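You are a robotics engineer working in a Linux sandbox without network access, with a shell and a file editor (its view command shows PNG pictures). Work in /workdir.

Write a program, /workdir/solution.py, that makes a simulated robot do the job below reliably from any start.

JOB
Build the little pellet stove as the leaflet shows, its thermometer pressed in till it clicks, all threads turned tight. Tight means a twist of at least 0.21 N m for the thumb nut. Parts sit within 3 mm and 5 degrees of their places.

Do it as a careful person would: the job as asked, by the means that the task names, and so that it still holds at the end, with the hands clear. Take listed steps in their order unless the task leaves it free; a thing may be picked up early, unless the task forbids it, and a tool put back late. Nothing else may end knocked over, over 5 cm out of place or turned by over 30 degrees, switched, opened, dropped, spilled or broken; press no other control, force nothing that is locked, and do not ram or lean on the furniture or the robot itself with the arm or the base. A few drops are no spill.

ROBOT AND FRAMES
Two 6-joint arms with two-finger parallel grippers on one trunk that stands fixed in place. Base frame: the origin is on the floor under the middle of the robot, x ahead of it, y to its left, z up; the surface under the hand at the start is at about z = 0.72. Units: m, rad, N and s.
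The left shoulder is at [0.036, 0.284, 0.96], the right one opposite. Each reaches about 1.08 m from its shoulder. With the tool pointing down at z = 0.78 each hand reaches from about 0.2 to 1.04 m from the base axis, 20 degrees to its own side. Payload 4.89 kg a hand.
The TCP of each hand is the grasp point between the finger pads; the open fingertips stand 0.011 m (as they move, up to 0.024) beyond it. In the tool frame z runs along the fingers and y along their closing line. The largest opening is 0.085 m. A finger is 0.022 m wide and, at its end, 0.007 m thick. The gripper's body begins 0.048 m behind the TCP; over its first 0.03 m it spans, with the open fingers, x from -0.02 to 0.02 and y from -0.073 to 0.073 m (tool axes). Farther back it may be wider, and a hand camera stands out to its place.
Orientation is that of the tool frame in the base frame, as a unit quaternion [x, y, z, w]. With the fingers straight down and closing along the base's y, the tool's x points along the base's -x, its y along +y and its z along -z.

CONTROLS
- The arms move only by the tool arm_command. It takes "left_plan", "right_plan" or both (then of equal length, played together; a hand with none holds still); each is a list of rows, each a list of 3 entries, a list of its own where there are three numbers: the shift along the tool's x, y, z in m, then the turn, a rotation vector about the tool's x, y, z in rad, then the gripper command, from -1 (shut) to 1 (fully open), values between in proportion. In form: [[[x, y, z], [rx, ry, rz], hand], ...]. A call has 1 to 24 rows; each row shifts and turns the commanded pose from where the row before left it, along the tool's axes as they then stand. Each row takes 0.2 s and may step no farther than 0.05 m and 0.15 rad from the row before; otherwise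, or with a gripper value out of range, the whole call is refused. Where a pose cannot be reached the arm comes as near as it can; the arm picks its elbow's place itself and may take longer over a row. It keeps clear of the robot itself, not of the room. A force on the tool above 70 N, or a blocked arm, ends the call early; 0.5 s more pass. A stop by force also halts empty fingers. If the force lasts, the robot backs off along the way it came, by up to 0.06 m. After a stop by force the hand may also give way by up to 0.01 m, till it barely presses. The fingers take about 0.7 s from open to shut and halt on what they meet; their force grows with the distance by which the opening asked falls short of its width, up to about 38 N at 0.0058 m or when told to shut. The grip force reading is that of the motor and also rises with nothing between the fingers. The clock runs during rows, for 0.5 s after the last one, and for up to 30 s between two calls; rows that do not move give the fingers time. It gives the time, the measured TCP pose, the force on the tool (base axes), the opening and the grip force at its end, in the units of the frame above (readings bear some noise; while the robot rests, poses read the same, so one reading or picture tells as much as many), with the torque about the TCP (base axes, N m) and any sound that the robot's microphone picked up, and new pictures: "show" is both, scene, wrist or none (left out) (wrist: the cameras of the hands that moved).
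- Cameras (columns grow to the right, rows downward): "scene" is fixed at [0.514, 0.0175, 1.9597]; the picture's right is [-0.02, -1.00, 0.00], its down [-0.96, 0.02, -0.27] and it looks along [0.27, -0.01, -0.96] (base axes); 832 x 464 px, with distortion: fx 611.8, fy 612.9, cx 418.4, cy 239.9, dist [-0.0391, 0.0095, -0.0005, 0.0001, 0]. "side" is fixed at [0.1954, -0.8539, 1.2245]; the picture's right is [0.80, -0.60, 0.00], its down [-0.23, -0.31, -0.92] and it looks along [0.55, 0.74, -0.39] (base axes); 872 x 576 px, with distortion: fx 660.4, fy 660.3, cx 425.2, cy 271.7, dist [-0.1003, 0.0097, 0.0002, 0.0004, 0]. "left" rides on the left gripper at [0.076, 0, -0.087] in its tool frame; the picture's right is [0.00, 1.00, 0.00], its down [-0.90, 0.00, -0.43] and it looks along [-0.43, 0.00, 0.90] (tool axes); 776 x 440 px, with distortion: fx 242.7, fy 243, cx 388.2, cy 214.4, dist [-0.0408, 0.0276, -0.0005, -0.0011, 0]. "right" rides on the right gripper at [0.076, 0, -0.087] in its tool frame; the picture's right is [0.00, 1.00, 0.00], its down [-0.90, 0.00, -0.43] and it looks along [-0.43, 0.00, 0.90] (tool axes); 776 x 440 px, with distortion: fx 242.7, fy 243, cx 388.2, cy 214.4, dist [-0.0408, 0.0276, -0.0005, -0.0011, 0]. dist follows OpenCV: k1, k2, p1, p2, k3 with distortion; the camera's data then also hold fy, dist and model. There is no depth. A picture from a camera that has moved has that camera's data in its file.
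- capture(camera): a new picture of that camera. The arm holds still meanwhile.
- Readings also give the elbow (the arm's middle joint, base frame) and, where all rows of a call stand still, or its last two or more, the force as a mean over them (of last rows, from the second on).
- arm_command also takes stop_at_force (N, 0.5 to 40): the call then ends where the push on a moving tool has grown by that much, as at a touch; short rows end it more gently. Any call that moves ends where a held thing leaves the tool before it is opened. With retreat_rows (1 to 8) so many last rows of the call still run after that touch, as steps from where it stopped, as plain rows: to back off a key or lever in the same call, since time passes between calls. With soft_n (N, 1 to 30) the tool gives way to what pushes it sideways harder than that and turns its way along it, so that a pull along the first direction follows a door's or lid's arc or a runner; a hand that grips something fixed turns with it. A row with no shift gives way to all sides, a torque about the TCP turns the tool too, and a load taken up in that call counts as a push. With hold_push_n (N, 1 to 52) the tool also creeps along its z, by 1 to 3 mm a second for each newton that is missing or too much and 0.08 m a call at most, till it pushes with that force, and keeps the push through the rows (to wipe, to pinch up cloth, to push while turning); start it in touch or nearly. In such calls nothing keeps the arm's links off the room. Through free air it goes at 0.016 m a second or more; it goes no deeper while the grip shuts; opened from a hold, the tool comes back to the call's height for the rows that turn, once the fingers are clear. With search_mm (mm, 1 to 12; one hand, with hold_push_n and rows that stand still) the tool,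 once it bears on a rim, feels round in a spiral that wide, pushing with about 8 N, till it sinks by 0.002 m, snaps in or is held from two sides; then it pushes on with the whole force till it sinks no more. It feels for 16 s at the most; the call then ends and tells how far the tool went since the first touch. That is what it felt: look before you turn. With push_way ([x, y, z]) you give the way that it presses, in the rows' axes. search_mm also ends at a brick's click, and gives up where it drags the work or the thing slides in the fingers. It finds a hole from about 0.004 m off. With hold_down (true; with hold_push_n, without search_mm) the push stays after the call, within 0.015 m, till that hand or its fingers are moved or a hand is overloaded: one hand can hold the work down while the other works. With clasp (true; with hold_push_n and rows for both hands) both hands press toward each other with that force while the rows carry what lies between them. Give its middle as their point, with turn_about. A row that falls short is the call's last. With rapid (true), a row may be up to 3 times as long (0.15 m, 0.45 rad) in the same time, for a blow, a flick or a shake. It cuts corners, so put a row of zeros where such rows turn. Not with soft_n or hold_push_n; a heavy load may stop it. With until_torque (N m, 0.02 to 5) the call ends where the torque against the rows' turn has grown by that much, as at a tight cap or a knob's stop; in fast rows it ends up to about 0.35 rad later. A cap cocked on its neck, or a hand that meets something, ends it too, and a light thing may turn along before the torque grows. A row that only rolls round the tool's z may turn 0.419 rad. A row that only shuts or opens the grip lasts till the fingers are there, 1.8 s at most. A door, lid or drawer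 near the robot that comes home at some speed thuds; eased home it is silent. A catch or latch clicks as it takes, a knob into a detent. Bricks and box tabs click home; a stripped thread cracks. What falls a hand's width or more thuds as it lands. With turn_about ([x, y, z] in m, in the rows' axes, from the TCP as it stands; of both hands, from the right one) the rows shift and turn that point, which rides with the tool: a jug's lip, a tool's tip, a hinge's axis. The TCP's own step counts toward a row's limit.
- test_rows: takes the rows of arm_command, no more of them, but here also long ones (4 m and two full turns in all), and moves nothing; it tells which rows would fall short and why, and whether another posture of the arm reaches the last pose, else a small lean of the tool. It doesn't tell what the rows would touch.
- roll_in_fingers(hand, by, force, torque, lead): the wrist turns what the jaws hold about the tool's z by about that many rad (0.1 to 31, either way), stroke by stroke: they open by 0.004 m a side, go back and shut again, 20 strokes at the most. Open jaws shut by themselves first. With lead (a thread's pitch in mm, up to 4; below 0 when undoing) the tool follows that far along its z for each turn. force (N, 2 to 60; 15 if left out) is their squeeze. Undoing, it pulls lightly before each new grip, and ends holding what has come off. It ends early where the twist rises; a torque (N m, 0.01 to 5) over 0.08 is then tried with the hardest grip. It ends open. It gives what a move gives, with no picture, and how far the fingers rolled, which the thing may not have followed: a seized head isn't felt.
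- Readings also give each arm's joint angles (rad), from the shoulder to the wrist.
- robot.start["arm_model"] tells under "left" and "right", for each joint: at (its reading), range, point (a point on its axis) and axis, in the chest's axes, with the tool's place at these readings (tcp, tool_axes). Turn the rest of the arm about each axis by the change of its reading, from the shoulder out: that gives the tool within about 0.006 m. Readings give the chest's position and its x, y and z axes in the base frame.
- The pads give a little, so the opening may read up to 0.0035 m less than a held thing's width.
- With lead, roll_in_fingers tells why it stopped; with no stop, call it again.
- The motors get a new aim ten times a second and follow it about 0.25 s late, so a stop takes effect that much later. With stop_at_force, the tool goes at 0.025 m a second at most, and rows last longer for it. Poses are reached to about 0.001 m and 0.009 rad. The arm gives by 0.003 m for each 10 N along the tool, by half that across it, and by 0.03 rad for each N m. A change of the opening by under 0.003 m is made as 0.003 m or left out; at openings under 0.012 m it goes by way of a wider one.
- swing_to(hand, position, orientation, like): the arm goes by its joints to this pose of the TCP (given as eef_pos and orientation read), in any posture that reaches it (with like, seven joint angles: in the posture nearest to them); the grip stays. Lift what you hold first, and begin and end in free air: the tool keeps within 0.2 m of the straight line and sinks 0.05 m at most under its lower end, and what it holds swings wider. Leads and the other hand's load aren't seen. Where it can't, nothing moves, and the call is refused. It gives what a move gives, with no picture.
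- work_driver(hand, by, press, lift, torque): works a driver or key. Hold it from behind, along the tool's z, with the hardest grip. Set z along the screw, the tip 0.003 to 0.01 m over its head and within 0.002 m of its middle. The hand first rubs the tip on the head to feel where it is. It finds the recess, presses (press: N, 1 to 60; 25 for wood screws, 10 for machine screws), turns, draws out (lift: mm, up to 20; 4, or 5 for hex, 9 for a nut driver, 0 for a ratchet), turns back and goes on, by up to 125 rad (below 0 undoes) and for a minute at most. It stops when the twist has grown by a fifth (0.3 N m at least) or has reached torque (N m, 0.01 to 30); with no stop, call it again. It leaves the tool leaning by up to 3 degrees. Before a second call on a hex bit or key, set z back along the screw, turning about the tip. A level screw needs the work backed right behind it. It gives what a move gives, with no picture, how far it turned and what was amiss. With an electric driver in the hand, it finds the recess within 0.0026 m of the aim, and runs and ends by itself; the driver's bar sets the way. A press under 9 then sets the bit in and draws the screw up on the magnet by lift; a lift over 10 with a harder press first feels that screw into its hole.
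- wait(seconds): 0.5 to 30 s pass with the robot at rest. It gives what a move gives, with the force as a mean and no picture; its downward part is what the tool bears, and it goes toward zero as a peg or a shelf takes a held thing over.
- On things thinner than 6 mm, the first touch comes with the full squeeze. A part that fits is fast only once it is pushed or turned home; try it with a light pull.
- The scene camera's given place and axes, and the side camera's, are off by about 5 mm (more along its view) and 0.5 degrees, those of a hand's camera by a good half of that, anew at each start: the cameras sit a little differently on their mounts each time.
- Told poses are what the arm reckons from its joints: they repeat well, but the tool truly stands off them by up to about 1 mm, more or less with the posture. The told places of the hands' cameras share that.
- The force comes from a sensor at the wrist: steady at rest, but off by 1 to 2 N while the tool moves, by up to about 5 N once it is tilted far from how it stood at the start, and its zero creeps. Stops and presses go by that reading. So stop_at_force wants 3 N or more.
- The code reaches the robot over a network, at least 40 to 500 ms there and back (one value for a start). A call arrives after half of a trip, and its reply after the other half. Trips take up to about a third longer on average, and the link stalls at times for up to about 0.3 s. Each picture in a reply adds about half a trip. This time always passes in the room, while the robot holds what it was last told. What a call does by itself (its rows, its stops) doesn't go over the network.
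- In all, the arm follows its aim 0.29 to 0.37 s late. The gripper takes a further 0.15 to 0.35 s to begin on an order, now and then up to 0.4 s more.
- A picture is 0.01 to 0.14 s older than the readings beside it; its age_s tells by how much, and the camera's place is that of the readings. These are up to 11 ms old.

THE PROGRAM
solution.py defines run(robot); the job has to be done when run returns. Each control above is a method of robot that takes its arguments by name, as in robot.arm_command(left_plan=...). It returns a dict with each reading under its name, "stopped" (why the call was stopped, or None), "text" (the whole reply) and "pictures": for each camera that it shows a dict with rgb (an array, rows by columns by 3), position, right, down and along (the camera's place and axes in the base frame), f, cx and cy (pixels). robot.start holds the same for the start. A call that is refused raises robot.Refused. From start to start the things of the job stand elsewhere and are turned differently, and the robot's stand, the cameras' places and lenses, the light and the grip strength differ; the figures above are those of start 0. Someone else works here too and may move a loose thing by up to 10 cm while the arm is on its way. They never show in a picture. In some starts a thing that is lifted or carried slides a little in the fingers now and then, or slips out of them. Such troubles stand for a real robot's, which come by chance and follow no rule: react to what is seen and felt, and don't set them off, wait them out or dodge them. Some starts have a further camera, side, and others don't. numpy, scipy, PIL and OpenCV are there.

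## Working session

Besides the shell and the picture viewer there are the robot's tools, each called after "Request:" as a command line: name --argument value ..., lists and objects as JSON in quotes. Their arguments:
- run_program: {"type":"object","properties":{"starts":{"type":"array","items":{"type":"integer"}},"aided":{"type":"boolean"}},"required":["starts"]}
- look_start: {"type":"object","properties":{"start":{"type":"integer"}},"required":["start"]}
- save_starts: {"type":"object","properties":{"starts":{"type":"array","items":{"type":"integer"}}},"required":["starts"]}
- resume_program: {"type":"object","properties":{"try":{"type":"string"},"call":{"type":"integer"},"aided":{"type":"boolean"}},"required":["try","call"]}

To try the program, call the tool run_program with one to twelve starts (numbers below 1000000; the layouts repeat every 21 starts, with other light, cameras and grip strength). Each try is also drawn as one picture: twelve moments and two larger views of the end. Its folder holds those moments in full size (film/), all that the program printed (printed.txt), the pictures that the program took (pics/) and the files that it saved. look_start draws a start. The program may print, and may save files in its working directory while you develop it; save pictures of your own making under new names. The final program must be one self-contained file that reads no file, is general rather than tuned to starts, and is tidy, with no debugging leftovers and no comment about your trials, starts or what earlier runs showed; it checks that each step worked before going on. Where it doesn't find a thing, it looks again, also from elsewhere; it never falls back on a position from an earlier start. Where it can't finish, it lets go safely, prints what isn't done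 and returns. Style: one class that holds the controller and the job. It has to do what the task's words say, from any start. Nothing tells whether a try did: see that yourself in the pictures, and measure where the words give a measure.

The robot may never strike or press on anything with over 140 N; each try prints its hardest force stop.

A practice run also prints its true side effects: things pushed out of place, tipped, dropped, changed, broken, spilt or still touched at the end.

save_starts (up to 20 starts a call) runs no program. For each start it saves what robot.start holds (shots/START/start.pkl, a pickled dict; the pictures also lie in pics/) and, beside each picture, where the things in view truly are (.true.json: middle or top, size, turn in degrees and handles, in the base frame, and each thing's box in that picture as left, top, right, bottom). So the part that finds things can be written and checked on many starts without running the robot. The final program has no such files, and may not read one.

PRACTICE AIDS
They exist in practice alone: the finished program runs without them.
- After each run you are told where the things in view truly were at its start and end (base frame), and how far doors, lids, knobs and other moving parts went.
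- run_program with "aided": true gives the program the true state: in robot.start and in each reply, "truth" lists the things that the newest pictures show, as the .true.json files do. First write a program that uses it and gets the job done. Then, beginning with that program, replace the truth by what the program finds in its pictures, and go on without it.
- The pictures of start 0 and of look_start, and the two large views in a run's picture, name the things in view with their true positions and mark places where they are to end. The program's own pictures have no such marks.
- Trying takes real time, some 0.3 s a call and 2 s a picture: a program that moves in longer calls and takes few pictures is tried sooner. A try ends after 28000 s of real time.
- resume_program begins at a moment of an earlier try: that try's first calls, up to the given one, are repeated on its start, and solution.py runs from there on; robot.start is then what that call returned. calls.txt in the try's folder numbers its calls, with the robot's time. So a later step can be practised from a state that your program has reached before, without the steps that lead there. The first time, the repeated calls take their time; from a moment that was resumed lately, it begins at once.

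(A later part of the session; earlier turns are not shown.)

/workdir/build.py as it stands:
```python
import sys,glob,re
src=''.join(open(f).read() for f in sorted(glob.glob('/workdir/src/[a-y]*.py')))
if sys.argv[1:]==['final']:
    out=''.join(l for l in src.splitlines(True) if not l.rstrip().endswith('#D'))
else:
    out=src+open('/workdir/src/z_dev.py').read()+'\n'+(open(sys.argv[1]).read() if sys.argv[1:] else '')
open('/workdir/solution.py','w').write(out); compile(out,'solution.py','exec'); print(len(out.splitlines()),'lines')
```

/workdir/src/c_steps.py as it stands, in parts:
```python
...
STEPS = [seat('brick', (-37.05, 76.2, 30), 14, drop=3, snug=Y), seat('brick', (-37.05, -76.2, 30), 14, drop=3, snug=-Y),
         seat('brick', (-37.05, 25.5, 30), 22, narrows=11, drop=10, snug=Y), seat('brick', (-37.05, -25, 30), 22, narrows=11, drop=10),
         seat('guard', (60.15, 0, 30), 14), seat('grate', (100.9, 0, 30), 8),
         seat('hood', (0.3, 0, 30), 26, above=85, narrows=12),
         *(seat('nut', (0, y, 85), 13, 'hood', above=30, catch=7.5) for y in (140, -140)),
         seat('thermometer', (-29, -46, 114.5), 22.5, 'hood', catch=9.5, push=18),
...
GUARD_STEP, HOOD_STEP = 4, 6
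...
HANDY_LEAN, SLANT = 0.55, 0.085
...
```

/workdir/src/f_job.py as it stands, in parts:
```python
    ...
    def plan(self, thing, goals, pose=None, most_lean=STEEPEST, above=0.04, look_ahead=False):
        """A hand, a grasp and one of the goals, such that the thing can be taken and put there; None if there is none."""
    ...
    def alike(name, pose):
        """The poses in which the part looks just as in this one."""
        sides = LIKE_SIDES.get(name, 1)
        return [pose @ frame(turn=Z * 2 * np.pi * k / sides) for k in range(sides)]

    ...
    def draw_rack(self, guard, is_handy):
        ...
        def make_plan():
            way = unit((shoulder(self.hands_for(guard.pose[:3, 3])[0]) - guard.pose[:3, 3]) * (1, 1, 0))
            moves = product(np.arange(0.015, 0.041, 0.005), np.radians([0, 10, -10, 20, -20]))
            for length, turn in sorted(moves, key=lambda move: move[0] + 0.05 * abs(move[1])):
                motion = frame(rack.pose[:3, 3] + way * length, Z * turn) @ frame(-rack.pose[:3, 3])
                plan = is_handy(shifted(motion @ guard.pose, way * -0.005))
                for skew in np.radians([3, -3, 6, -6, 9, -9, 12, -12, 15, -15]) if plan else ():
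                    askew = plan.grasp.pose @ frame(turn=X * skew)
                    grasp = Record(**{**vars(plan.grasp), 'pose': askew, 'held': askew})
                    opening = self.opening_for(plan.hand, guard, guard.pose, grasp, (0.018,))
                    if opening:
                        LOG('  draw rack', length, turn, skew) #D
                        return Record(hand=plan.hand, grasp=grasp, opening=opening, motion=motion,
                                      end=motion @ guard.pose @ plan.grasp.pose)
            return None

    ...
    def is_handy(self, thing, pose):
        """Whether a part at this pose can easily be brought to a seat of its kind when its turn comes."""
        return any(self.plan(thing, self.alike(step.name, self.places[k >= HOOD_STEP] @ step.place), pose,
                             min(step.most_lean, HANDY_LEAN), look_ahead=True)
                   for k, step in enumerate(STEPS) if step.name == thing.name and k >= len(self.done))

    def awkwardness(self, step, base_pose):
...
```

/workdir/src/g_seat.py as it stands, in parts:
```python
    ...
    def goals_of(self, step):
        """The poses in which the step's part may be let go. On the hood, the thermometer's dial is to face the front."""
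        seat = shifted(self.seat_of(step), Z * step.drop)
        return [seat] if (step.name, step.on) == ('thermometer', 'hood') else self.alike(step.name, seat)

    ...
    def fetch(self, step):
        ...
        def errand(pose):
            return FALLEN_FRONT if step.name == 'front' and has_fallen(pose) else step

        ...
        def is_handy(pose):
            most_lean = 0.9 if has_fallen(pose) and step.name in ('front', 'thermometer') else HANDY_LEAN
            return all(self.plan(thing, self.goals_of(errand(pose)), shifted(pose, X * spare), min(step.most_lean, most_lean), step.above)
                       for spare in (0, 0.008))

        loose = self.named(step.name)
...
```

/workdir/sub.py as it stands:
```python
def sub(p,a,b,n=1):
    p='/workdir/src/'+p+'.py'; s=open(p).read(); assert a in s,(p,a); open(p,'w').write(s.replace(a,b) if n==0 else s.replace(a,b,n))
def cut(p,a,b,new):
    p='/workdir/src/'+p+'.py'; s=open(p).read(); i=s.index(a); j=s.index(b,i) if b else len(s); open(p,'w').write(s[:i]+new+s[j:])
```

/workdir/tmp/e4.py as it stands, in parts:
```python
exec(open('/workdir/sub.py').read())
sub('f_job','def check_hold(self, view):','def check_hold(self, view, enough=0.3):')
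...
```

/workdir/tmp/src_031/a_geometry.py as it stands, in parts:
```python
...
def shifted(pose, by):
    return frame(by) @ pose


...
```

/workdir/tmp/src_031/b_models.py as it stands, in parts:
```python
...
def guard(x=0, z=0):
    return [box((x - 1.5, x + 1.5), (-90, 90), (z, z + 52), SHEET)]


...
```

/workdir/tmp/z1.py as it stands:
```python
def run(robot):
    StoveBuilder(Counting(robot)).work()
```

```bash
cd /workdir && cat > tmp/e1.py <<'EOF'
exec(open('/workdir/sub.py').read())
sub('g_seat', """            return all(self.plan(thing, self.goals_of(errand(pose)), shifted(pose, X * spare), min(step.most_lean, most_lean), step.above)
                       for spare in (0, 0.008))
""", """            plan_at = partial(self.plan, thing, self.goals_of(errand(pose)), most_lean=min(step.most_lean, most_lean), above=step.above)
            return plan_at(pose) and plan_at(shifted(pose, X * 0.008))
""")
sub('f_job', "plan = is_handy(shifted(motion @ guard.pose, way * -0.005))", "plan = is_handy(motion @ guard.pose)")
sub('f_job', """        return any(self.plan(thing, self.alike(step.name, self.places[k >= HOOD_STEP] @ step.place), pose,
                             min(step.most_lean, HANDY_LEAN), look_ahead=True)
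                   for k, step in enumerate(STEPS) if step.name == thing.name and k >= len(self.done))
""", """        plans = (self.plan(thing, self.alike(step.name, self.places[k >= HOOD_STEP] @ step.place), pose,
                           min(step.most_lean, HANDY_LEAN), look_ahead=True)
                 for k, step in enumerate(STEPS) if step.name == thing.name and k >= len(self.done))
        return next(filter(None, plans), None)
""")
sub('f_job', '''"""Whether a part at this pose can easily be brought to a seat of its kind when its turn comes."""''',
 '''"""The plan by which a part at this pose can easily be brought to a seat of its kind in its turn; else None."""''')
EOF
python3 tmp/e1.py && python3 build.py tmp/z1.py && cat simall.sh && time ./simall.sh 8 15 19
```

```text
2187 lines
#!/bin/bash
cd /workdir; a=(); b=(); k=0; for i in "$@"; do ((k++%2)) && a+=($i) || b+=($i); done
OMP_NUM_THREADS=1 ./py tmp/sim.py "${a[@]}" > tmp/sim_a.txt 2>&1 & OMP_NUM_THREADS=1 ./py tmp/sim.py "${b[@]}" > tmp/sim_b.txt 2>&1; wait
cat tmp/sim_a.txt tmp/sim_b.txt | sed -e 's/ 720.0 | -\?0.00 -\?0.00 / /; s/ 0.0 | -\?0.00 -\?0.00 / /g; s/tilt 0 //' | grep -v "trying again" | cut -c1-140
layout 15
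     work place 0.48 (-124.4 -3.5 -16.73) (-39.4 -6.9 -15.00) -0.06 ['nut']
     park nut (613.5 190.0 23.00) lean 0
       draw rack 0.015 0.3490658503988659 -0.20943951023931956
     park hood (753.5 -170.0 -117.00) lean 53
     park nut (673.5 250.0 39.00) lean 15
The stove is built.
   rows 2376 base (-36.4 -11.4 -15.73) 37s
layout 8
     work place 0.48 (-124.4 -3.5 -16.73) (-39.4 -6.9 -15.00) -0.06 ['lid']
     park lid (633.5 310.0 -159.00) lean 0
       draw rack 0.02 0.0 -0.05235987755982989
     park nut (693.5 230.0 -118.00) lean 0
The stove is built.
   rows 2222 base (-36.9 -8.0 -15.82) 110s
layout 19
     work place 0.29 (-37.5 -8.2 -3.57) (-37.5 -8.2 -3.57) -0.06 ['brick', 'lid']
     park brick (603.5 50.0 -96.00) lean 0
     park lid (623.5 250.0 101.00) lean 0
       draw rack 0.015 0.17453292519943295 -0.15707963267948966
     park hood (1023.5 490.0 157.00) lean 23
     park nut (883.5 550.0 88.00) lean 15
The stove is built.
   rows 2276 base (-33.5 -5.6 -3.15) 42s
real	2m32.131s
user	3m7.632s
sys	0m0.410s
```

```bash
cd /workdir && cat src/c_arm.py src/c_steps.py src/d_control.py
```

```text
# ---------------------------------------------------------------- the arms

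SIDES = {'left': 1, 'right': -1}
UPPER_ARM, FOREARM, WRIST_ASIDE, WRIST_AHEAD, TOOL_LENGTH = 0.425, 0.392, 0.134, 0.1, 0.2421
WIDEST = 0.085
DOWN = frame(turn=Y * np.pi)
LENS = np.array([0.076, 0, -0.087])
HAND_BALLS = np.array([(0.084, 0, -0.1, 0.026), (0.05, 0, -0.118, 0.02), (0, 0, -0.11, 0.044), (0, 0, -0.15, 0.048),
                       (0, 0, -0.195, 0.054), (0, 0, -0.242, 0.062), (0, 0, -0.27, 0.056)])


def shoulder(hand):
    return np.array([0.06, 0.42 * SIDES[hand], 0.96])


def bearing(hand, point):
    """The direction and the distance of a point from the arm's first axis."""
    way = point[:2] - shoulder(hand)[:2]
    return np.arctan2(way[1], way[0]), size(way)


def posture(hand, pose):
    """How the arm stands with its tool in this pose, and how awkward that is; None if it can't get there."""
    x, y, z = pose[:3, :3].T
    wrist = pose[:3, 3] - TOOL_LENGTH * z
    heading, radius = bearing(hand, wrist)
    if radius < 0.22:
        return None
    swing = heading + SIDES[hand] * np.arcsin(WRIST_ASIDE / radius)
    out, aside = np.array([np.cos(swing), np.sin(swing), 0]), np.array([-np.sin(swing), np.cos(swing), 0])
    ahead = unit(Z * (z @ out) - out * z[2])
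    cuff = wrist - WRIST_AHEAD * ahead + SIDES[hand] * WRIST_ASIDE * aside
    far, high = (cuff - shoulder(hand)) @ out, cuff[2] - shoulder(hand)[2]
    bend = (far ** 2 + high ** 2 - UPPER_ARM ** 2 - FOREARM ** 2) / (2 * UPPER_ARM * FOREARM)
    roll = np.arctan2(-y @ ahead, -x @ ahead)
    if not -0.93 < bend < 0.98 or abs(roll) > 2.95 or abs(z @ aside) > 0.88:
        return None
    elbow = np.arccos(bend)
    lift = np.arctan2(far, high) - np.arctan2(FOREARM * np.sin(elbow), UPPER_ARM + FOREARM * bend)
    return Record(knee=shoulder(hand) + UPPER_ARM * (out * np.sin(lift) + Z * np.cos(lift)), cuff=cuff, wrist=wrist,
                  ahead=ahead, inward=-SIDES[hand] * aside, roll=roll, elbow=elbow,
                  strain=0.05 * abs(roll) + max(0, abs(roll) - 2.6) + 1.5 * max(0, 0.55 - elbow))


def arm_balls(hand, pose):
    """Balls (x, y, z, radius) that cover the arm and the hand's camera; None if the pose is out of reach."""
    arm = posture(hand, pose)
    if arm is None:
        return None
    links = ((shoulder(hand) + 0.138 * arm.inward, arm.knee + 0.138 * arm.inward, 7, 0.075),
             (arm.knee, arm.cuff, 8, 0.06), (arm.cuff - 0.012 * arm.inward, arm.cuff + 0.134 * arm.inward, 4, 0.06),
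             (arm.wrist - 0.125 * arm.ahead, arm.wrist - 0.05 * arm.ahead, 2, 0.06))
    return np.vstack([np.c_[np.linspace(a, b, count), np.full(count, radius)] for a, b, count, radius in links]
                     + [np.c_[carry(pose, HAND_BALLS[:, :3]), HAND_BALLS[:, 3]]])


def drawn_in(hand, pose):
    """The pose itself, or the nearest one toward the arm's first axis that the arm reaches."""
    way = unit((shoulder(hand) - pose[:3, 3]) * (1, 1, 0))
    for step in np.arange(0, min(0.3, bearing(hand, pose[:3, 3])[1] - 0.7), 0.005):
        if posture(hand, shifted(pose, way * step)):
            return shifted(pose, way * step)
    return pose


def backed_off(hand, pose):
    return drawn_in(hand, pose @ frame(Z * -BACK))


def line(a, b):
    """Poses along the straight way from a to b."""
    count = int(max(size(a[:3, 3] - b[:3, 3]) / 0.015, angle_between(a, b) / 0.1)) + 2
    return [between(a, b, share) for share in np.linspace(0, 1, count)]


def arc(hand, a, b, laps, bulge):
    """Poses from a to b round the arm's first axis, bulging aside; the tool turns about the upright, so its load stays level."""
    yaw = yaw_of(b @ inverse(a)) + 2 * np.pi * laps
    tilt = turn_of(inverse(frame(turn=Z * yaw) @ a) @ b)
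    ends = np.array([bearing(hand, pose[:3, 3]) for pose in (a, b)])
    poses = []
    for share in np.linspace(0, 1, int(max((apart(a, b) + size(bulge)) / 0.02, np.hypot(yaw, size(tilt)) / 0.1)) + 2):
        heading, radius = ends[0] + (ends[1] - ends[0]) * share
        pose = frame(turn=Z * yaw * share) @ a @ frame(turn=tilt * share)
        pose[:2, 3] = shoulder(hand)[:2] + radius * direction(heading) + bulge * np.sin(np.pi * share)
        poses.append(pose)
    return poses


def windings(hand, a, b):
    """The numbers of further full turns with which the wrist gets from a to b without meeting its stops."""
    return (laps for laps in (0, 1, -1) if all(posture(hand, drawn_in(hand, shifted(pose, Z * (0.95 - pose[2, 3]))))
                                               for pose in arc(hand, a, b, laps, np.zeros(2))[2:-2]))


def relief(scenery, margin):
    """A function that tells how high these things stand within the margin round any points."""
    def cells(points):
        return tuple(np.rint(points[..., axis] / 0.005 + 300).astype(int).clip(0, 599) for axis in (0, 1))

    heights = np.full((600, 600), TABLE, np.float32)
    for shape, pose in scenery:
        points = carry(pose, np.vstack([shape.points, facing_surface(shape, pose, pose[:3, 3] + 9 * Z)[0]]))
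        np.maximum.at(heights, cells(points), points[:, 2])
    heights = cv2.dilate(heights, cv2.getStructuringElement(cv2.MORPH_ELLIPSE, (2 * round(margin / 0.005) + 1,) * 2))
    return lambda points: heights[cells(points)]


def rows_along(poses, step, grip):
    """Rows that lead along the poses in steps of this length at most, easing in and out."""
    spans = [max(size(a[:3, 3] - b[:3, 3]) / step, angle_between(a, b) / min(0.14, 0.02 + 3 * step), 1e-9)
             for a, b in zip(poses, poses[1:])]
    count = int(sum(spans)) + 3
    weights = np.cumsum([0] + [min(k + 1, count - k, 3) for k in range(count)])
    places = np.interp(weights / weights[-1] * sum(spans), np.cumsum([0] + spans), np.arange(len(poses)))
    stops = [between(poses[k], poses[k + 1], place - k)
             for place, k in zip(places, np.minimum(places.astype(int), len(spans) - 1))]
    moves = [inverse(a) @ b for a, b in zip(stops, stops[1:])]
    return [[move[:3, 3].tolist(), turn_of(move).tolist(), grip] for move in moves]


def fingertip(opening):
    """How far the fingertips stand beyond the TCP."""
    return np.sqrt(0.0575 ** 2 - (opening / 2 - 0.0057) ** 2) - 0.033


@cache
def gripper(opening):
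    """The gripper's model in the tool's frame."""
    pad, tip = opening / 2 / MM, fingertip(opening) / MM
    finger = np.array([(0, 0), (7, 0), (17, -28), (33, -50), (0, -50)]) + (pad, tip)
    links = [(pad + 14, tip - 42), (pad + 34, tip - 48), (70, -78), (45, -92), (4, -78), (pad, tip - 46)]
    return model([tube(44, (-250, -80), BLACK), box((-20, 20), (-40, 40), (-80, -48), BLACK),
                  *mirrored(lambda s: [prism(np.multiply(outline, (s, 1)), 0, -half, half, BLACK)
                                       for outline, half in ((finger, 11.5), (links, 20))])], 8)


def hold(point, across, width, beyond, floor=-999, cost=0.0, up=Z, leans=(0, 60), skews=(0,), room=2.0):
    """A way to take a part (mm, degrees).

    The pads close along across, meet it at the point and reach so far beyond, but not below the floor. The hand comes
    from up, or leans from there about that line. Round a plate's edge the fingers may stand askew, and the plate then
    turns to them. They need so much room to other things.
    """
    pose = frame(np.array(point) * MM)
    pose[:3, :3] = np.c_[np.cross(across, up), across, up]
    return Record(pose=pose, width=width * MM, beyond=beyond * MM, floor=floor * MM, cost=cost, room=room * MM,
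                  leans=[np.radians(lean) for lean in np.arange(-172.5, 181, 7.5) if leans[0] <= abs(lean) <= leans[1]],
                  skews=np.radians(skews))


def all_round(level, *measures, **options):
    return [hold((0, 0, level), np.append(direction(heading), 0), *measures, **options)
            for heading in np.radians(np.arange(0, 180, 15))]


HOLDS = {
    'base': [hold((-130.2, 0, 38), X, 4, 5)],
    'brick': [*(hold((x, 0, 17), Y, 50, 5, 11, cost=abs(x) / 6) for x in (0, -30, 30)),
              hold((0, 0, 21), Y, 50, 5, 15.5, cost=3, leans=(0, 15), room=1)],
    'guard': [hold((0, y, 44), X, 3, 8, cost=abs(y) / 400) for y in (0, -25, 25, -50, 50, -70, 70)],
    'grate': mirrored(lambda s: [hold((s * 26.5, 0, 28), X, 3, 8), hold((0, s * 63.5, 28), Y, 3, 8, cost=0.15)]),
    'hood': [hold((12, 0, 124), Y, 17.4, 9), hold((12, 0, 124), X, 70, 9, cost=0.3)],
    'nut': all_round(10, 28, 6, 3, leans=(0, 15)) + all_round(14, 28, 6, 1.5, leans=(20, 60)),
    'thermometer': all_round(31, 34, 5, 21),
    'front': [hold((-14.5, 0, 84), Y, 49, 9)],
    'hopper': all_round(45, 56, 10),
    'lid': all_round(20, 19, 6),
    'chimney': all_round(85, 46, 12),
    'cowl': all_round(30, 54, 7)}
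SKEWS = 12, -12, 19, -19, 26, -26, 33, -33
FALLEN_HOLDS = {
    'brick': mirrored(lambda s: [hold((0, s * 17, 11), Z, 22, 6, up=s * Y, leans=(0, 30))]),
    'guard': [*(hold((0, y, 26), Z, 52, 1.1, cost=abs(y) / 400, up=X, leans=(0, 0), room=0.2) for y in (0, -35, 35, -70, 70)),
              *(hold((0, y, 46), X, 3, 6, cost=abs(y) / 400, leans=(0, 15), skews=SKEWS) for y in (0, -40, 40))],
    'grate': mirrored(lambda s: [hold((0, s * 42, 18), X, 55.4, 6, cost=0.3, leans=(0, 180)),
                                 hold((0, s * 42, 17.7), Z, 35.4, 6, cost=0.4, up=s * Y, leans=(30, 90))]),
    'nut': all_round(9.5, 28, 7, leans=(75, 105)) + all_round(1, 28, 6, leans=(120, 150)) + all_round(5, 28, 6, leans=(165, 180)),
    'thermometer': all_round(31, 34, 7, leans=(65, 105)) + all_round(22, 34, 8, leans=(120, 180)),
    'front': [hold((-14.5, 0, 84), Y, 49, 11, up=-X, leans=(0, 45)),
              *(hold((0, y, 94), X, 3, 6, leans=(0, 30), skews=SKEWS) for y in (-40, 40))],
    'hopper': all_round(34, 56, 9, leans=(75, 105)) + all_round(22, 56, 9, leans=(120, 180)),
    'lid': all_round(9.4, 55.6, 6, leans=(60, 180)),
    'chimney': all_round(50, 46, 9, leans=(60, 120), cost=0.1),
    'cowl': all_round(30, 54, 7, leans=(65, 105)) + all_round(-1, 36.8, 6, leans=(110, 180))}
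STEEPEST = 1.08


@cache
def grasps(name, fallen):
    """The grasps of a part, each with the tool's pose in the part's frame as the fingers go in and once they have shut."""
    found = []
    for way, flip in product(HOLDS[name] + FALLEN_HOLDS.get(name, []) * fallen, (0, np.pi)):
        for lean in way.leans:
            pads = way.pose @ frame(turn=Z * flip) @ frame(turn=Y * lean) @ DOWN
            reach = frame(Z * (way.beyond - fingertip(way.width)))
            fingers = gripper(way.width + 0.005).points
            for back, up in sorted(product(np.arange(0, way.beyond, MM), np.arange(7) * MM), key=lambda s: s[0] + 0.9 * s[1]):
                clear = shifted(pads, way.pose[:3, 2] * up) @ frame(Z * -back)
                points = carry(clear @ reach, fingers)
                if points[:, 2].min() > way.floor and distance(SHAPES[name], points).min() > 0.001:
                    found += [Record(pose=clear @ frame(turn=X * skew) @ reach, held=clear @ reach, width=way.width,
                                     skew=abs(skew), room=way.room, cost=way.cost + 3.5 * abs(skew)) for skew in way.skews]
                    break
    return found


# ---------------------------------------------------------------- the leaflet

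def seat(name, place, depth, on='base', above=None, narrows=None, drop=0, catch=0, push=10, snug=(0, 0, 0)):
    """A step of the leaflet, in mm and N.

    The part has its place on the base, goes in so deep into what it sits on, and is past all rims below the height
    narrows. It is let go short of its place where the fingers have no room (drop), or where it meets a thread or a clip
    (catch). It takes this push at most. Some parts are set snug against one side.
    """
    return Record(name=name, place=frame(np.array(place) * MM), depth=depth * MM, on=on, push=push, snug=np.array(snug),
                  above=(above or depth + 25) * MM, narrows=(narrows or depth - 3) * MM, drop=drop * MM,
                  short=(drop + catch) * MM, most_lean=0.0 if name == 'nut' else STEEPEST)


STEPS = [seat('brick', (-37.05, 76.2, 30), 14, drop=3, snug=Y), seat('brick', (-37.05, -76.2, 30), 14, drop=3, snug=-Y),
         seat('brick', (-37.05, 25.5, 30), 22, narrows=11, drop=10, snug=Y), seat('brick', (-37.05, -25, 30), 22, narrows=11, drop=10),
         seat('guard', (60.15, 0, 30), 14), seat('grate', (100.9, 0, 30), 8),
         seat('hood', (0.3, 0, 30), 26, above=85, narrows=12),
         *(seat('nut', (0, y, 85), 13, 'hood', above=30, catch=7.5) for y in (140, -140)),
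         seat('thermometer', (-29, -46, 114.5), 22.5, 'hood', catch=9.5, push=18),
         seat('front', (-141.2, 0, 30), 26),
         seat('hopper', (101, 0, 118), 12, 'hood'), seat('lid', (101, 0, 167.3), 8, 'hopper'),
         seat('chimney', (-91, 0, 130), 14.5, 'hood', push=25), seat('cowl', (-91, 0, 218), 12, 'chimney')]
GUARD_STEP, HOOD_STEP = 4, 6
FALLEN_FRONT = seat('front', (-141.2, 0, 30), 26, drop=14)  # held by its top edge, which comes level with the hood's top
STOW_THERMOMETER = seat('thermometer', (0, 0, 8.4), 23.6, 'stand')
PLACES = {'base': np.eye(4), 'stand': np.eye(4), **{step.name: step.place for step in STEPS}}
BULKY = 'hood', 'front'  # in the hand, these hide the stove from its camera
NUT_TORQUE, NUT_PITCH = 0.3, 1.25
STRAY, SWING = 0.042, 0.33  # so far the base may stay out of its place, and turned
HANDY_LEAN, SLANT = 0.55, 0.085
BACK, LIFT, RELEASE = 0.07, 0.025, 0.009



# ---------------------------------------------------------------- sliding the base

BASE_SHADOW = model([box((-147, 142.5), (-115, 115), (-50, 500), IRON), box((-17.6, 17.6), (-152, 152), (-50, 500), IRON)], 100)
FOOTING = 0.13  # the lever with which the friction of its feet resists turning


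def dragged(pose, offset, angle, length):
    """Where the base comes to stand when its front wall, gripped at this offset, is drawn so far in this direction."""
    way = pose[:3, :3] @ np.append(-direction(angle), 0) * length / 4
    for _ in range(4):
        grip = carry(pose, (-0.13, offset, 0))
        lever = grip - pose[:3, 3]
        pose = frame(grip + way, np.cross(lever, way) / (FOOTING ** 2 + lever @ lever)) @ frame(-grip) @ pose
    return pose


def pushing_offset(start, goal):
    """Where along its front edge the base has to be pushed so that it comes to the goal."""
    way = carry(inverse(between(start, goal, 0.5)), goal[:3, 3]) * 2
    return -(FOOTING ** 2 * yaw_of(inverse(start) @ goal) + 0.147 * way[1]) / max(way[0], MM)
# ---------------------------------------------------------------- the robot at work

FAST, CARRYING, NEAR, FEELING, CREEPING = 0.045, 0.03, 0.012, 0.003, 0.001  # lengths of a row
STILL = [0, 0, 0]
SENSOR_BACK = 0.14  # about a point so far behind the TCP the moment reads with the least noise


class StoveBuilder:
    """The controller and the job. One hand works at a time; a setback in a step is raised as a RuntimeError."""

    def __init__(self, robot):
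        self.robot = robot
        self.hand = 'left'
        self.load = self.in_hand = self.held_width = self.turn = self.errand = None
        self.opening = dict.fromkeys(SIDES, WIDEST)
        self.mounts = {camera: Record(fix=np.eye(4), slack=np.repeat((shift, turn), 3)) for camera, shift, turn
                       in (('left', 0.003, 0.005), ('right', 0.003, 0.005), ('scene', 0.006, 0.009))}
        self.things, self.done = [], []
        self.table = self.base = self.home = self.places = None
        self.note(robot.start)
        self.middle = (self.tools['left'][:3, 3] + self.tools['right'][:3, 3]) / 2
        self.rests = {hand: self.rest_pose(hand, bearing(hand, self.tools[hand][:3, 3])[0]) for hand in SIDES}

    # ------------------------------------------------------------ moving

    @property
    def tool(self):
        return self.tools[self.hand]

    def note(self, reply):
        """Keeps the readings of a reply."""
        self.reply = reply
        self.tools = {hand: frame(reply[f'{hand}_eef_pos'], Rotation.from_quat(reply[f'{hand}_orientation']).as_rotvec())
                      for hand in SIDES}
        self.width = reply[f'{self.hand}_gripper_width']
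        self.force = np.array(reply[f'{self.hand}_contact_force'])
        self.moment = np.array(reply[f'{self.hand}_moment'])
        if self.load:
            self.load.pose = self.tool @ self.in_hand

    def grip_command(self):
        return 2 * self.opening[self.hand] / WIDEST - 1

    def play(self, rows, **options):
        """Plays rows on the working hand. Tells why it was stopped, if it was."""
        for first in range(0, len(rows), 24):
            self.note(self.robot.arm_command(**{f'{self.hand}_plan': rows[first:first + 24]}, **options))
            if self.load and (self.width < self.held_width - 0.0025 or 'left the tool' in self.reply['text']):
                lost, self.load = self.load, None
                lost.known = False
                raise RuntimeError(f'the {lost.name} slipped out of the fingers')
            if self.reply['stopped']:
                return self.reply['stopped']
        return None

    def stand(self, rows=2, **options):
        return self.play([[STILL, STILL, self.grip_command()]] * rows, **options)

    def move(self, goal, step=NEAR, **options):
        """Goes straight to the goal. Tells why it was stopped, if it was."""
        return self.play(rows_along([self.tool, goal], step, self.grip_command()), **options)

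    def nudge(self, *shifts, turn=STILL):
        """Makes these small steps (base axes), and then stands still for a steady reading."""
        rows = [[(shift @ self.tool[:3, :3]).tolist(), list(turn), self.grip_command()] for shift in shifts]
        self.play(rows + [[STILL, STILL, self.grip_command()]] * 3)

    def settle(self, goal):
        """Brings the load to the goal as nearly as the arm's steps of a millimetre allow."""
        if self.move(goal @ inverse(self.in_hand), 0.005, stop_at_force=6):
            return
        for _ in range(2):
            shift = np.round((goal - self.load.pose)[:3, 3] / 0.00105) * MM * (1, 1, 0)
            turn = turn_of(inverse(self.tool) @ goal @ inverse(self.in_hand))
            turn *= abs(turn) > 0.006
            if shift.any() or turn.any():
                self.nudge(shift, turn=turn.tolist())
        LOG('    miss', POSE(inverse(goal) @ self.load.pose)) #D

    def set_fingers(self, opening):
        self.opening[self.hand] = min(WIDEST, opening)
        self.stand(1)

    def release(self, opening):
        self.load = None
        self.set_fingers(opening)

    def clearance(self, hand, poses, opening, load=None, in_hand=None, without=()):
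        """The least gap between the arm, with its load, and all else in these poses; -1 if one is out of reach."""
        points = gripper(round(opening, 3)).points
        if load:
            points = np.vstack([points, carry(in_hand, load.shape.points[::2])])
        arms = [arm_balls(hand, pose) for pose in poses]
        if any(arm is None for arm in arms):
            return -1.0
        balls = np.vstack(arms + [np.c_[carry(pose, points), np.zeros(len(points))] for pose in poses])
        other = 'left' if hand == 'right' else 'right'
        idle = np.vstack([arm_balls(other, self.rests[other]), (*self.rests[other][:3, 3], 0.075), (0, 0, 0.9, 0.17)])
        outer = np.vstack([arm[9:] for arm in arms] + [(*pose[:3, 3], 0.075) for pose in poses])
        gap = np.min(size(outer[:, None, :3] - idle[:, :3]) - outer[:, 3:] - idle[:, 3])
        for shape, pose in self.scenery(load, *without) + self.room():
            local = carry(inverse(pose), balls[:, :3])
            near = np.max(np.maximum(shape.low - local, local - shape.high), 1) < balls[:, 3] + 0.04
            if near.any():
                gap = min(gap, np.min(distance(shape, local[near]) - balls[near, 3]))
        return min(gap, 0.04)

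    def route(self, goal):
        """Poses along a clear way to the goal. An empty hand keeps well up; a load stays low and off other things."""
        hand, opening, start = self.hand, max(self.width, self.opening[self.hand]), self.tool
        gap = partial(self.clearance, hand, opening=opening, load=self.load, in_hand=self.in_hand)
        needs = [min(0.01, gap([end])) - 0.003 for end in (start, goal)]
        if apart(start, goal) < 0.04 and angle_between(start, goal) < 0.4 and gap(line(start, goal)) > min(needs):
            return line(start, goal)
        rims = HAND_BALLS[:, None, :3] + HAND_BALLS[:, None, 3:] * np.array([X, -X, Y, -Y, Z])
        carried = carry(self.in_hand, self.load.shape.points) if self.load else np.zeros((1, 3))
        hanging = np.vstack([carried, gripper(round(opening, 3)).points[::2], *rims])
        floor, slope = (TABLE, 1.5) if self.load else (TABLE + 0.11, 0.5)
        ground = relief(self.scenery(self.load), 0.02 if self.load else 0.035)

        def way(laps, spare, bulge):
            poses = np.array([drawn_in(hand, shifted(pose, Z * (max(start[2, 3], goal[2, 3]) - pose[2, 3])))
                              for pose in arc(hand, start, goal, laps, bulge)])
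            places = poses[:, :3, 3]
            offsets = hanging @ poses[:, :3, :3].transpose(0, 2, 1)
            under = ground(places[:, None] + offsets).clip(floor)
            levels = np.max(under + spare - offsets[..., 2], 1)
            levels[[0, -1]] = np.maximum(levels[[0, -1]], (start[2, 3], goal[2, 3]))
            gone = np.cumsum(size(np.diff(places, axis=0, prepend=places[:1])))
            levels = cv2.dilate(levels, np.ones(3)).ravel()
            places[:, 2] = np.max(levels - slope * abs(gone[:, None] - gone), 1)
            risk = places[:, 2] - TABLE + 0.1 * (under[:, :len(carried)].max(1) > floor + 0.005)
            if self.load:
                risk += np.any(abs(carry(inverse(self.table), places)[:, :2]) > np.subtract(TABLE_HALF, 0.05), 1)
            return np.diff(gone) @ (0.05 + risk[1:]), poses

        bulges = [np.zeros(2)] + [length * direction(k * np.pi / 4) for length in (0.07, 0.15, 0.25) for k in range(8)]
        for spare, laps in product((0.02, 0.07, 0.14), windings(hand, start, goal)):
            ways = (way(laps, spare, bulge) for bulge in bulges)
            for _, poses in sorted(ways, key=lambda way: way[0]) if self.load else ways:
                across = [drawn_in(hand, pose) for pose in poses]
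                up, down = line(start, across[0]), line(across[-1], goal)
                if gap(up) > needs[0] and gap(down) > needs[1] and all(
                        gap(half) > min(0.012, gap(half[:1]) - 0.003)
                        for half in (across[:len(across) // 2], across[:len(across) // 2 - 1:-1])):
                    return up + across + down
        raise RuntimeError('there is no clear way')

    def travel(self, goal):
        if self.play(rows_along(self.route(goal), CARRYING if self.load else FAST, self.grip_command())):
            raise RuntimeError('the arm was stopped on its way')
        if size((goal - self.tool)[:3, 3]) > 0.02 or angle_between(goal, self.tool) > 0.15:
            raise RuntimeError('the arm did not get where it was sent')

    @staticmethod
    def rest_pose(hand, heading):
        return flat(*shoulder(hand)[:2], heading, 1.08) @ frame(X * 0.29, Z * 0.45 * SIDES[hand]) @ DOWN

    def rest(self):
        """Takes the working hand out of the way."""
        self.opening[self.hand] = WIDEST if self.width > 0.06 else self.opening[self.hand]
        if size(self.tool[:3, 3] - self.rests[self.hand][:3, 3]) > 0.02:
            self.travel(self.rests[self.hand])

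    def use(self, hand):
        if hand != self.hand:
            self.rest()
            self.hand = hand
            self.note(self.reply)

    # ------------------------------------------------------------ looking

    def view_of(self, camera, picture):
        hands = [camera] if camera in SIDES else SIDES
        view = make_view(picture, self.mounts[camera], [
            (gripper(round(min(WIDEST, self.reply[f'{hand}_gripper_width']), 3)), self.tools[hand]) for hand in hands])
        area, half = (flat(*self.middle[:2]), (0.3, 0.3)) if self.table is None else (self.table, TABLE_HALF)
        eye = camera_pose(view)
        rays = np.c_[np.random.default_rng(0).uniform(-1, 1, (1200, 2)) * view.centre / view.focal, np.ones(1200)] @ eye[:3, :3].T
        ground = eye[:3, 3] + rays * (TABLE - eye[2, 3]) / rays[:, 2:]
        ground = ground[in_sight(view, ground)]
        bare = np.all(abs(carry(inverse(area), ground)[:, :2]) < half, 1) & in_sight(view, ground, self.scenery() + self.room())
        view.grey = commonest(shades(view, ground[bare] if bare.sum() > 20 else ground))
        SNAP(self, camera, view) #D
        return view

    def look(self):
        """A picture of the working hand's camera, taken at rest."""
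        self.stand(show='wrist')
        return self.view_of(self.hand, self.reply['pictures'][self.hand])

    def overview(self):
        self.rest()
        return self.view_of('scene', self.robot.capture(camera='scene')['pictures']['scene'])

    def scenery(self, *without):
        """The models and poses of the known things, which may hide others."""
        return [(t.shape, t.pose) for t in self.things if t.known and not among(t, without)]

    def room(self):
        return [] if self.table is None else [(ROOM, self.table)]
```

```bash
cd /workdir && cat src/z_dev.py tmp/z1.py build.py lg.sh && cat src/e_find.py
```

```text
import pickle, time, os, json
np.set_printoptions(precision=3, suppress=True, linewidth=200)
DEV = Record(robot=None, calls=0, truth=[], t0=time.time(), log=None)
NAMES = {'fire brick': 'brick', 'flame guard': 'guard', 'stove front': 'front', 'fire grate': 'grate', 'stove hood': 'hood', 'chimney pipe': 'chimney', 'rain cowl': 'cowl', 'pellet hopper': 'hopper', 'hopper lid': 'lid', 'thumb nut': 'nut', 'stove thermometer': 'thermometer', 'thermometer block': 'stand'}
def LOG(*a):
    if DEV.log is None: DEV.log = open('log.txt', 'a', buffering=1)
    print(f'[{DEV.calls}]', *a, file=DEV.log)
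def POSE(p):
    return '-' if p is None else '(%.1f %.1f %.1f | %.2f %.2f %.2f)' % (*(p[:3, 3] * 1e3), *np.degrees(turn_of(p)))
def TRUE(name, pose):
    c = [t for t in DEV.truth if NAMES.get(t['name']) == name]
    if not c or pose is None: return ''
    sh = SHAPES[name]; mid = carry(pose, (sh.low + sh.high) / 2 + Z * 0.005 * (name == 'cowl'))
    t = min(c, key=lambda t: size(mid - t['centre']))
    return 'err %s tilt %s yaw %s' % (((mid - t['centre']) * 1e3).round(1), t['tilt'], t['yaw'])
class Counting:
    def __init__(s, r): s.r = r; s.Refused = r.Refused; s.start = r.start; DEV.truth = r.start.get('truth', [])
    def __getattr__(s, n):
        f = getattr(s.r, n)
        def g(**k):
            DEV.calls += 1; out = f(**k); DEV.truth = out.get('truth') or DEV.truth
            if n != 'capture' and (out.get('stopped') or 'sound' in out.get('text', '').lower() or n != 'arm_command'):
                LOG('   *', n, {a: b for a, b in k.items() if 'plan' not in a}, out.get('stopped'), [l for l in out['text'].splitlines() if not l.startswith(('left_', 'right_', 'chest', 'time'))][:4])
            return out
        return g
def SNAP(b, camera, view):
    os.makedirs('snaps', exist_ok=True); name = f'snaps/{DEV.calls:04d}'
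    cv2.imwrite(name + '.png', (view.image - 12)[..., ::-1].clip(0, 255).astype('u1'))
    pickle.dump(dict(view={k: v for k, v in vars(view).items() if k not in ('image', 'hands')}, camera=camera, hand=b.hand, tools=b.tools, width=b.width, done=len(b.done), in_hand=b.in_hand,
                     things=[(t.name, t.pose, t.known, t is b.load) for t in b.things], truth=DEV.truth, table=b.table), open(name + '.pkl', 'wb'))
def SAVE(b, tag):
    d = {k: v for k, v in b.__dict__.items() if k not in ('robot', 'reply', 'survey', 'draw_near')}
    pickle.dump((DEV.calls, d), open(f'state_{DEV.calls}.pkl', 'wb')); LOG('== checkpoint', tag, 't', b.reply['time'], 'real', round(time.time() - DEV.t0))
def LOAD(robot, path, cls=None):
    b = (cls or StoveBuilder)(Counting(robot)); DEV.calls, d = pickle.load(open(path, 'rb')); b.__dict__.update(d); b.note(robot.start)
    for t in b.things: t.shape = SHAPES[t.name]; t.taken_at = getattr(t, 'taken_at', t.pose)
    if b.home is not None: b.survey = lambda: None
    if b.done: b.draw_near = lambda: None
    b.done = STEPS[:len(b.done)]
    if b.base: b.base.shape = model(BASE + [moved(s, st.place[:3, 3]) for st in b.done for s in SHAPES[st.name].solids], 5)
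    return b
def run(robot):
    StoveBuilder(Counting(robot)).work()
import sys,glob,re
src=''.join(open(f).read() for f in sorted(glob.glob('/workdir/src/[a-y]*.py')))
if sys.argv[1:]==['final']:
    out=''.join(l for l in src.splitlines(True) if not l.rstrip().endswith('#D'))
else:
    out=src+open('/workdir/src/z_dev.py').read()+'\n'+(open(sys.argv[1]).read() if sys.argv[1:] else '')
open('/workdir/solution.py','w').write(out); compile(out,'solution.py','exec'); print(len(out.splitlines()),'lines')
#!/bin/bash
# lg.sh RUN [from-call] [to-call]; V=1 verbose
awk -v f=${2:-0} -v t=${3:-99999} '{n=substr($1,2)+0; if (n>=f && n<=t) print}' runs/$1/log.txt | { if [ -z "$V" ]; then grep -vE "    probe|    snug|last look|  width|miss |\* arm_command \{'stop_at_force': (4|10|18|25)\}|\* arm_command \{'hold_push|\* roll_in"; else cat; fi; } | sed -e "s/the force on the tool changed by as much as was asked.*/force/" -e 's/ | -\?0.00 -\?0.00 / | /g' -e 's/ tilt 0//' -e 's/; the commanded.*//' | cut -c1-${W:-170}
    def hands_for(self, point):
        return sorted(SIDES, key=lambda hand: bearing(hand, point)[1] - 0.1 * (hand == self.hand))

    def look_at(self, point, reach, hands=None, roll=0.0):
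        """Brings a hand's camera to this distance from the point and takes a picture; None if no hand can."""
        hands = hands or self.hands_for(point)
        for lean, hand, turn in product(np.radians(np.arange(0, 61, 15)), hands, (0, 0.5, -0.5)):
            heading = bearing(hand, point)[0] + 0.15 * SIDES[hand] + turn
            pose = frame(turn=Z * heading) @ frame(turn=Y * -lean) @ frame(turn=Z * roll) @ DOWN
            pose[:3, 3] = point - pose[:3, :3] @ (LENS + reach * np.array([-0.17, 0, 0.985]))
            if self.clearance(hand, [pose], WIDEST) > 0.025:
                self.use(hand)
                self.opening[hand] = WIDEST
                self.travel(pose)
                return self.look()
        return None

    def look_across(self, tool):
        """A picture of what lies under this pose of the tool with the hand turned well aside, if there is room for that."""
        for lift, roll in product((0.02, 0.06, 0.11), (1.4, 0.9)):
            poses = [shifted(tool @ frame(turn=Z * roll * side), Z * lift) for side in (1, -1)]
            poses = [pose for pose in poses if self.clearance(self.hand, [pose], self.opening[self.hand]) > 0.015]
            if poses:
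                self.travel(min(poses, key=lambda pose: posture(self.hand, pose).strain))
                return [self.look()]
        return []

    def rate(self, thing, views, pose, freely=False):
        """Fits a loose thing to the views from this pose on, at its height and tilt or else freely.

        Gives the pose and how surely the thing is there (0 to 1).
        """
        spins = thing.name in ROUND and lean_of(pose) < 0.3
        sways = thing.name in PLATE_PLACES and not has_fallen(pose)
        slack, pivot, others = (0.01, 0.01, 0.0003, 0, 0.05 * sways, 0 if spins else 0.06), None, self.scenery(thing)
        if freely:
            slack, pivot = (0.008, 0.008, 0.008, 0.15, 0.15, 0 if spins else 0.1), frame(middle_of(thing.shape, pose))
        elif has_fallen(pose):
            slack, pivot = (0.01, 0.01, 0.0003, 0, 0, 0 if spins else 0.15), frame(middle_of(thing.shape, pose))
        found, share = fit(views, thing.shape, pose, slack, others, (14, 8) * freely + (10, 5, 2.5, 1.5)[freely:], pivot=pivot)
        shown = max(visible_edges(view, thing.shape, found, others).part for view in views)
        sureness = share * colour_match(views, thing.shape, found, others) * min(1.0, shown / 0.35)
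        if thing.name == 'thermometer' and views[-1].mount is not self.mounts['scene'] and not has_fallen(pose):
            found = read_needle(views[-1], found)
        return found if freely else shifted(found, Z * (pose[2, 3] - found[2, 3])), sureness

    def is_vacant(self, thing, pose):
        """Whether no other known thing is where this one would be. Only what stands on the table needs the room above."""
        if thing.name == 'nut' and self.done and size(self.misfit(STEPS[len(self.done)], pose)[0][:2]) < 0.003:
            return True
        if tilt_of(pose) > 0.1 or not on_table(thing.shape, pose):
            middle = middle_of(thing.shape, pose)
            core = middle + np.multiply.outer((0.3, 0.6), carry(pose, thing.shape.points[::3]) - middle).reshape(-1, 3)
            return all(np.mean(distance(shape, carry(inverse(place), core)) < -0.001) < 0.25
                       for shape, place in self.scenery(thing) + self.room())
        own = footprint(thing.shape, [pose], 0)
        others = [footprint(shape, [place], 0) for shape, place in self.scenery(thing) if on_table(shape, place)]
        return all(overlap(own, other) < 0.3 * min(cv2.contourArea(own), cv2.contourArea(other)) for other in others)

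    def proposals(self, thing, view, rest, area, half, swing=np.pi):
        """Vacant poses in an area of the view for a thing that lies as rest says, turned by swing at most."""
        sides = LIKE_SIDES.get(thing.name, 1) if lean_of(rest) < 0.3 else 1
        pitch = 0.2 if thing.name in ROUND else 0.07
        steps = round(min(swing, np.pi / sides) / pitch) if sides < 24 else 0
        proposed = propose(view, thing.shape, rest, np.arange(-steps, steps + 1) * pitch, area, half)
        return (pose for pose in islice(proposed, 60) if self.is_vacant(thing, pose))

    def find(self, thing, view, area, half, rests=(np.eye(4),), swing=np.pi, guesses=(), enough=0.4):
        """Searches an area of the view for a thing, turned by swing at most. Tells whether it is there."""
        poses = list(guesses)
        for rest in rests:
            poses += islice(self.proposals(thing, view, rest, area, half, swing), 3)
        if rests and swing == np.pi and thing.name in ('base', 'hood', 'full rack'):
            poses += [pose @ frame(turn=Z * np.pi) for pose in poses[:3]]
        rated = [self.rate(thing, [view], pose) for pose in poses]
        pose, sureness = max((r for r in rated if self.is_vacant(thing, r[0])), key=lambda r: r[1], default=(None, 0))
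        LOG(f'  find {thing.name} {sureness:.2f} of', np.round([r[1] for r in rated], 2), POSE(pose), TRUE(thing.name, pose)) #D
        found = sureness > enough * (0.8 if thing.name in ('base', 'hopper') else 1)
        if found:
            thing.pose, thing.known = pose, True
        return found

    def find_near(self, thing, view):
        """Finds a thing at or near its last place, and brings the places of its neighbours up to date."""
        area = ground_of(thing.pose)
        rests = [inverse(area) @ thing.pose]
        found = (self.find(thing, view, area, (0, 0), (), guesses=[thing.pose], enough=0.27 if has_fallen(thing.pose) else 0.55)
                 or self.find(thing, view, area, (0.025, 0.025), rests, 0.15, enough=0.65)
                 or self.find(thing, view, area, (0.13, 0.13), rests, guesses=[thing.pose]))
        for other in self.things:
            if not among(other, (thing, self.base, self.load)) and other.known and apart(other.pose, area) < 0.2:
                pose, sureness = self.rate(other, [view], other.pose)
                other.pose = pose if sureness > 0.55 else other.pose
        return found

    def sightings(self, thing, view, area, half, heaped=True):
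        """Where a lost thing may lie in an area of the view, any way up, also on other things: (pose, sureness), best first."""
        ground = relief(self.scenery(thing), 0.005)
        grid = carry(area, [(x, y, 0) for x in np.linspace(-1, 1, 41) * half[0] for y in np.linspace(-1, 1, 41) * half[1]])
        levels, counts = np.unique(np.rint((ground(grid) - TABLE) / 0.011) * 0.011, return_counts=True)
        falls = FALLS.get(thing.name, [np.eye(4)])
        poses = [thing.taken_at] + [self.seat_of(step) for step in STEPS[len(self.done):][:1] if step.name == thing.name]
        for rest in falls:
            poses += islice(self.proposals(thing, view, rest, area, half), 2)
        for level, rest in product([levels[k] for k in np.argsort(-counts)[:5] if levels[k] and counts[k] > 25 and heaped], falls[:3]):
            poses += islice((pose for pose in self.proposals(thing, view, rest, shifted(area, Z * level), half)
                             if np.mean(abs(ground(carry(pose, thing.shape.points)) - TABLE - level) < 0.012) > 0.25), 2)
        rated = (self.rate(thing, [view], pose) for pose in poses)
        return sorted((r for r in rated if self.is_vacant(thing, r[0])), key=lambda r: -r[1])

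    def inspect(self, thing, spot):
        """Looks closely round a spot, and from three sides at what looks like the thing. Gives its pose and the sureness."""
        reach = 0.16 + 0.7 * size(thing.shape.high - thing.shape.low)
        view = self.look_at(spot, max(0.25, reach))
        seen = view and self.sightings(thing, view, flat(*spot[:2]), (0.15, 0.15))
        LOG('  glance', *['%.2f/%d/%s' % (s, np.degrees(tilt_of(p)), (middle_of(thing.shape, p) * 1e3).round()) for p, s in (seen or [])[:4]]) #D
        if not seen or seen[0][1] < 0.22:
            return None, 0.0
        middle = middle_of(thing.shape, seen[0][0])
        aims = (middle + np.append(0.3 * reach * direction(bearing(self.hand, middle)[0] + turn), 0) for turn in (1.3, -1.3, np.pi))
        views = list(filter(None, (self.look_at(aim, 0.8 * reach) for aim in aims))) or [view]
        seen = seen[:3] + self.sightings(thing, views[-1], flat(*middle[:2]), (0.04, 0.04))[:6]
        rated = [self.rate(thing, views, pose) for pose, _ in seen]
        likeliest = max(rated, key=lambda r: r[1])[0]
        ground = flat(*middle_of(thing.shape, likeliest)[:2], yaw_of(likeliest), lowest(thing.shape, likeliest))
        for rest, turn in product(FALLS.get(thing.name, []), np.arange(12) * np.pi / 6):
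            if thing.name in ROUND and lean_of(rest) > 0.3:
                rated.append(self.rate(thing, views, ground @ frame(turn=Z * turn) @ rest))
        best = max(sureness for _, sureness in rated)
        for pose, _ in sorted(rated, key=lambda r: -r[1])[:6] if thing.name in STAGES else ():
            askew, sureness = self.rate(thing, views, pose, freely=True)
            if lowest(thing.shape, askew) > TABLE - 0.003 and sureness > best + 0.09 * on_table(thing.shape, askew):
                rated.append((askew, sureness))
        LOG('  inspect', *['%.2f/%d/%d' % (s, np.degrees(tilt_of(p)), (lowest(thing.shape, p) - TABLE) * 1e3) for p, s in sorted(rated, key=lambda r: -r[1])[:10]]) #D
        pose, sureness = max((r for r in rated if self.is_vacant(thing, r[0])), key=lambda r: r[1], default=(None, 0.0))
        LOG('  inspected', thing.name, round(sureness, 2), POSE(pose), 'tilt', None if pose is None else round(np.degrees(tilt_of(pose))), TRUE(thing.name, pose)) #D
        return pose, sureness

    def search(self, thing):
        """Looks for a thing where it last was, then all over the table from above, then with the hands' cameras."""
        LOG('search', thing.name) #D
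        area, half = (flat(*self.middle[:2]), (0.6, 0.6)) if self.table is None else (self.table, TABLE_HALF)
        thing.known, last = False, np.append(middle_of(thing.shape, thing.pose)[:2], TABLE + 0.02)

        def spots():
            yield last
            view = self.overview()
            seen = self.sightings(thing, view, area, half, heaped=False)
            LOG('  overview', *['%.2f/%d/%s' % (s, np.degrees(tilt_of(p)), (middle_of(thing.shape, p) * 1e3).round()) for p, s in seen[:6]]) #D
            yield from (middle_of(thing.shape, pose) for pose, sureness in seen if sureness > 0.2)
            grid = carry(area, [(x, y, 0.02) for x in (-0.28, -0.03, 0.22) for y in np.linspace(-0.48, 0.48, 5)])
            yield from sorted(grid, key=lambda spot: size(spot - last))

        visited, pose, sureness = [], None, 0.0
        for spot in spots():
            if all(size(spot - other) > 0.06 for other in visited):
                visited.append(spot)
                pose, sureness = max((pose, sureness), self.inspect(thing, spot), key=lambda r: r[1])
                if sureness > 0.38:
                    break
        if sureness < 0.28:
            raise RuntimeError(f'the {thing.name} is nowhere to be seen')
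        thing.pose, thing.known = pose, True

    def add(self, name, pose=None):
        known, pose = pose is not None, flat(*self.middle[:2]) if pose is None else pose
        thing = Record(name=name, shape=SHAPES[name], known=known, pose=pose, taken_at=pose)
        self.things.append(thing)
        return thing

    def find_table(self, view):
        """Fits the table's outline round the base, and picks resting places for the hands that keep off the wall."""
        self.table, share = fit([view], TOP, ground_of(self.base.pose), (0.01, 0.01, 0, 0, 0, 0.01), self.scenery())
        LOG('table', POSE(inverse(self.base.pose) @ self.table), round(share, 2)) #D
        for hand in SIDES:
            poses = (self.rest_pose(hand, heading * SIDES[hand]) for heading in np.arange(-0.3, -1.2, -0.15))
            self.rests[hand] = next((p for p in poses if self.clearance(hand, [p], WIDEST) > 0.035), self.rests[hand])

    def survey(self):
        """Finds the base, the table and all the parts."""
        self.things = []
        for hand in SIDES:
            self.use(hand)
            self.rest()
        view = self.overview()
        self.base = self.add('base')
        if not self.find(self.base, view, flat(*self.middle[:2]), (0.6, 0.6)):
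            self.search(self.base)
        self.find_table(view)
        for hand in SIDES:
            self.hand = hand
            self.note(self.reply)
            self.rest()
        seen = self.base.pose
        self.find_base()
        view.mount.fix = inverse(view.told) @ self.base.pose @ inverse(seen) @ camera_pose(view)
        fit([view], self.base.shape, self.base.pose, np.zeros(6), reaches=(3, 2, 1.5), calibrate=True)
        self.find_table(view)
        view = self.overview()
        missing = []
        for name in ('hood', 'full rack', *['brick'] * 4, 'grate', 'hopper', 'nut', 'nut', 'stand', 'lid', 'thermometer',
                     'cowl', 'chimney'):
            if not self.find(self.add(name), view, self.table, TABLE_HALF):
                missing.append(self.things[-1])
        for thing in missing:
            self.search(thing)
        rack = self.named('full rack')[0]
        rack.name, rack.shape = 'rack', SHAPES['rack']
        for name, place in PLATE_PLACES.items():
            self.add(name, rack.pose @ place)
        self.calibrate()
        self.home, self.places = self.base.pose, (self.base.pose,) * 2

    def named(self, name):
        return [thing for thing in self.things if thing.name == name]

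    def find_base(self, hands=None, reaches=(0.27, 0.33, 0.39)):
        """Looks at the base from near by and finds its pose. Gives the view."""
        for reach in reaches:
            view = self.look_at(carry(self.base.pose, Z * self.base.shape.high[2] / 2), reach, hands)
            if view and self.find_near(self.base, view):
                return view
        raise RuntimeError('the base does not show where it should be')

    def calibrate(self):
        """Finds how the hands' cameras truly sit, from pictures of the base with each hand turned to all sides."""
        base = self.base
        for hand in self.hands_for(base.pose[:3, 3])[::-1]:
            views = [self.look_at(carry(base.pose, Z * 0.03), reach, [hand], roll)
                     for reach, roll in ((0.2, 1.9), (0.3, 0.6), (0.2, -0.6), (0.27, -1.9))]
            views = [view for view in views if view]
            if len(views) < 3:
                continue
            mount, before, results = self.mounts[hand], self.mounts[hand].fix, []
            for depth in (0, -0.007, 0.007, -0.013, 0.013):
                mount.fix = before @ frame(Z * depth)
                pose, share = fit(views, base.shape, base.pose, (0.01, 0.01, 0, 0, 0, 0.05), self.scenery(base),
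                                  (14, 10, 6, 3, 2, 1.5, 1.5), calibrate=True)
                LOG('calibrated', hand, len(views), round(share, 2), POSE(mount.fix), POSE(pose)) #D
                results.append((share, pose, mount.fix))
                if share > 0.62:
                    break
            share, pose, fix = max(results, key=lambda result: result[0])
            if share < 0.45:
                mount.fix = before
                raise RuntimeError('the pictures of the base do not agree')
            base.pose, mount.fix = pose, fix
```

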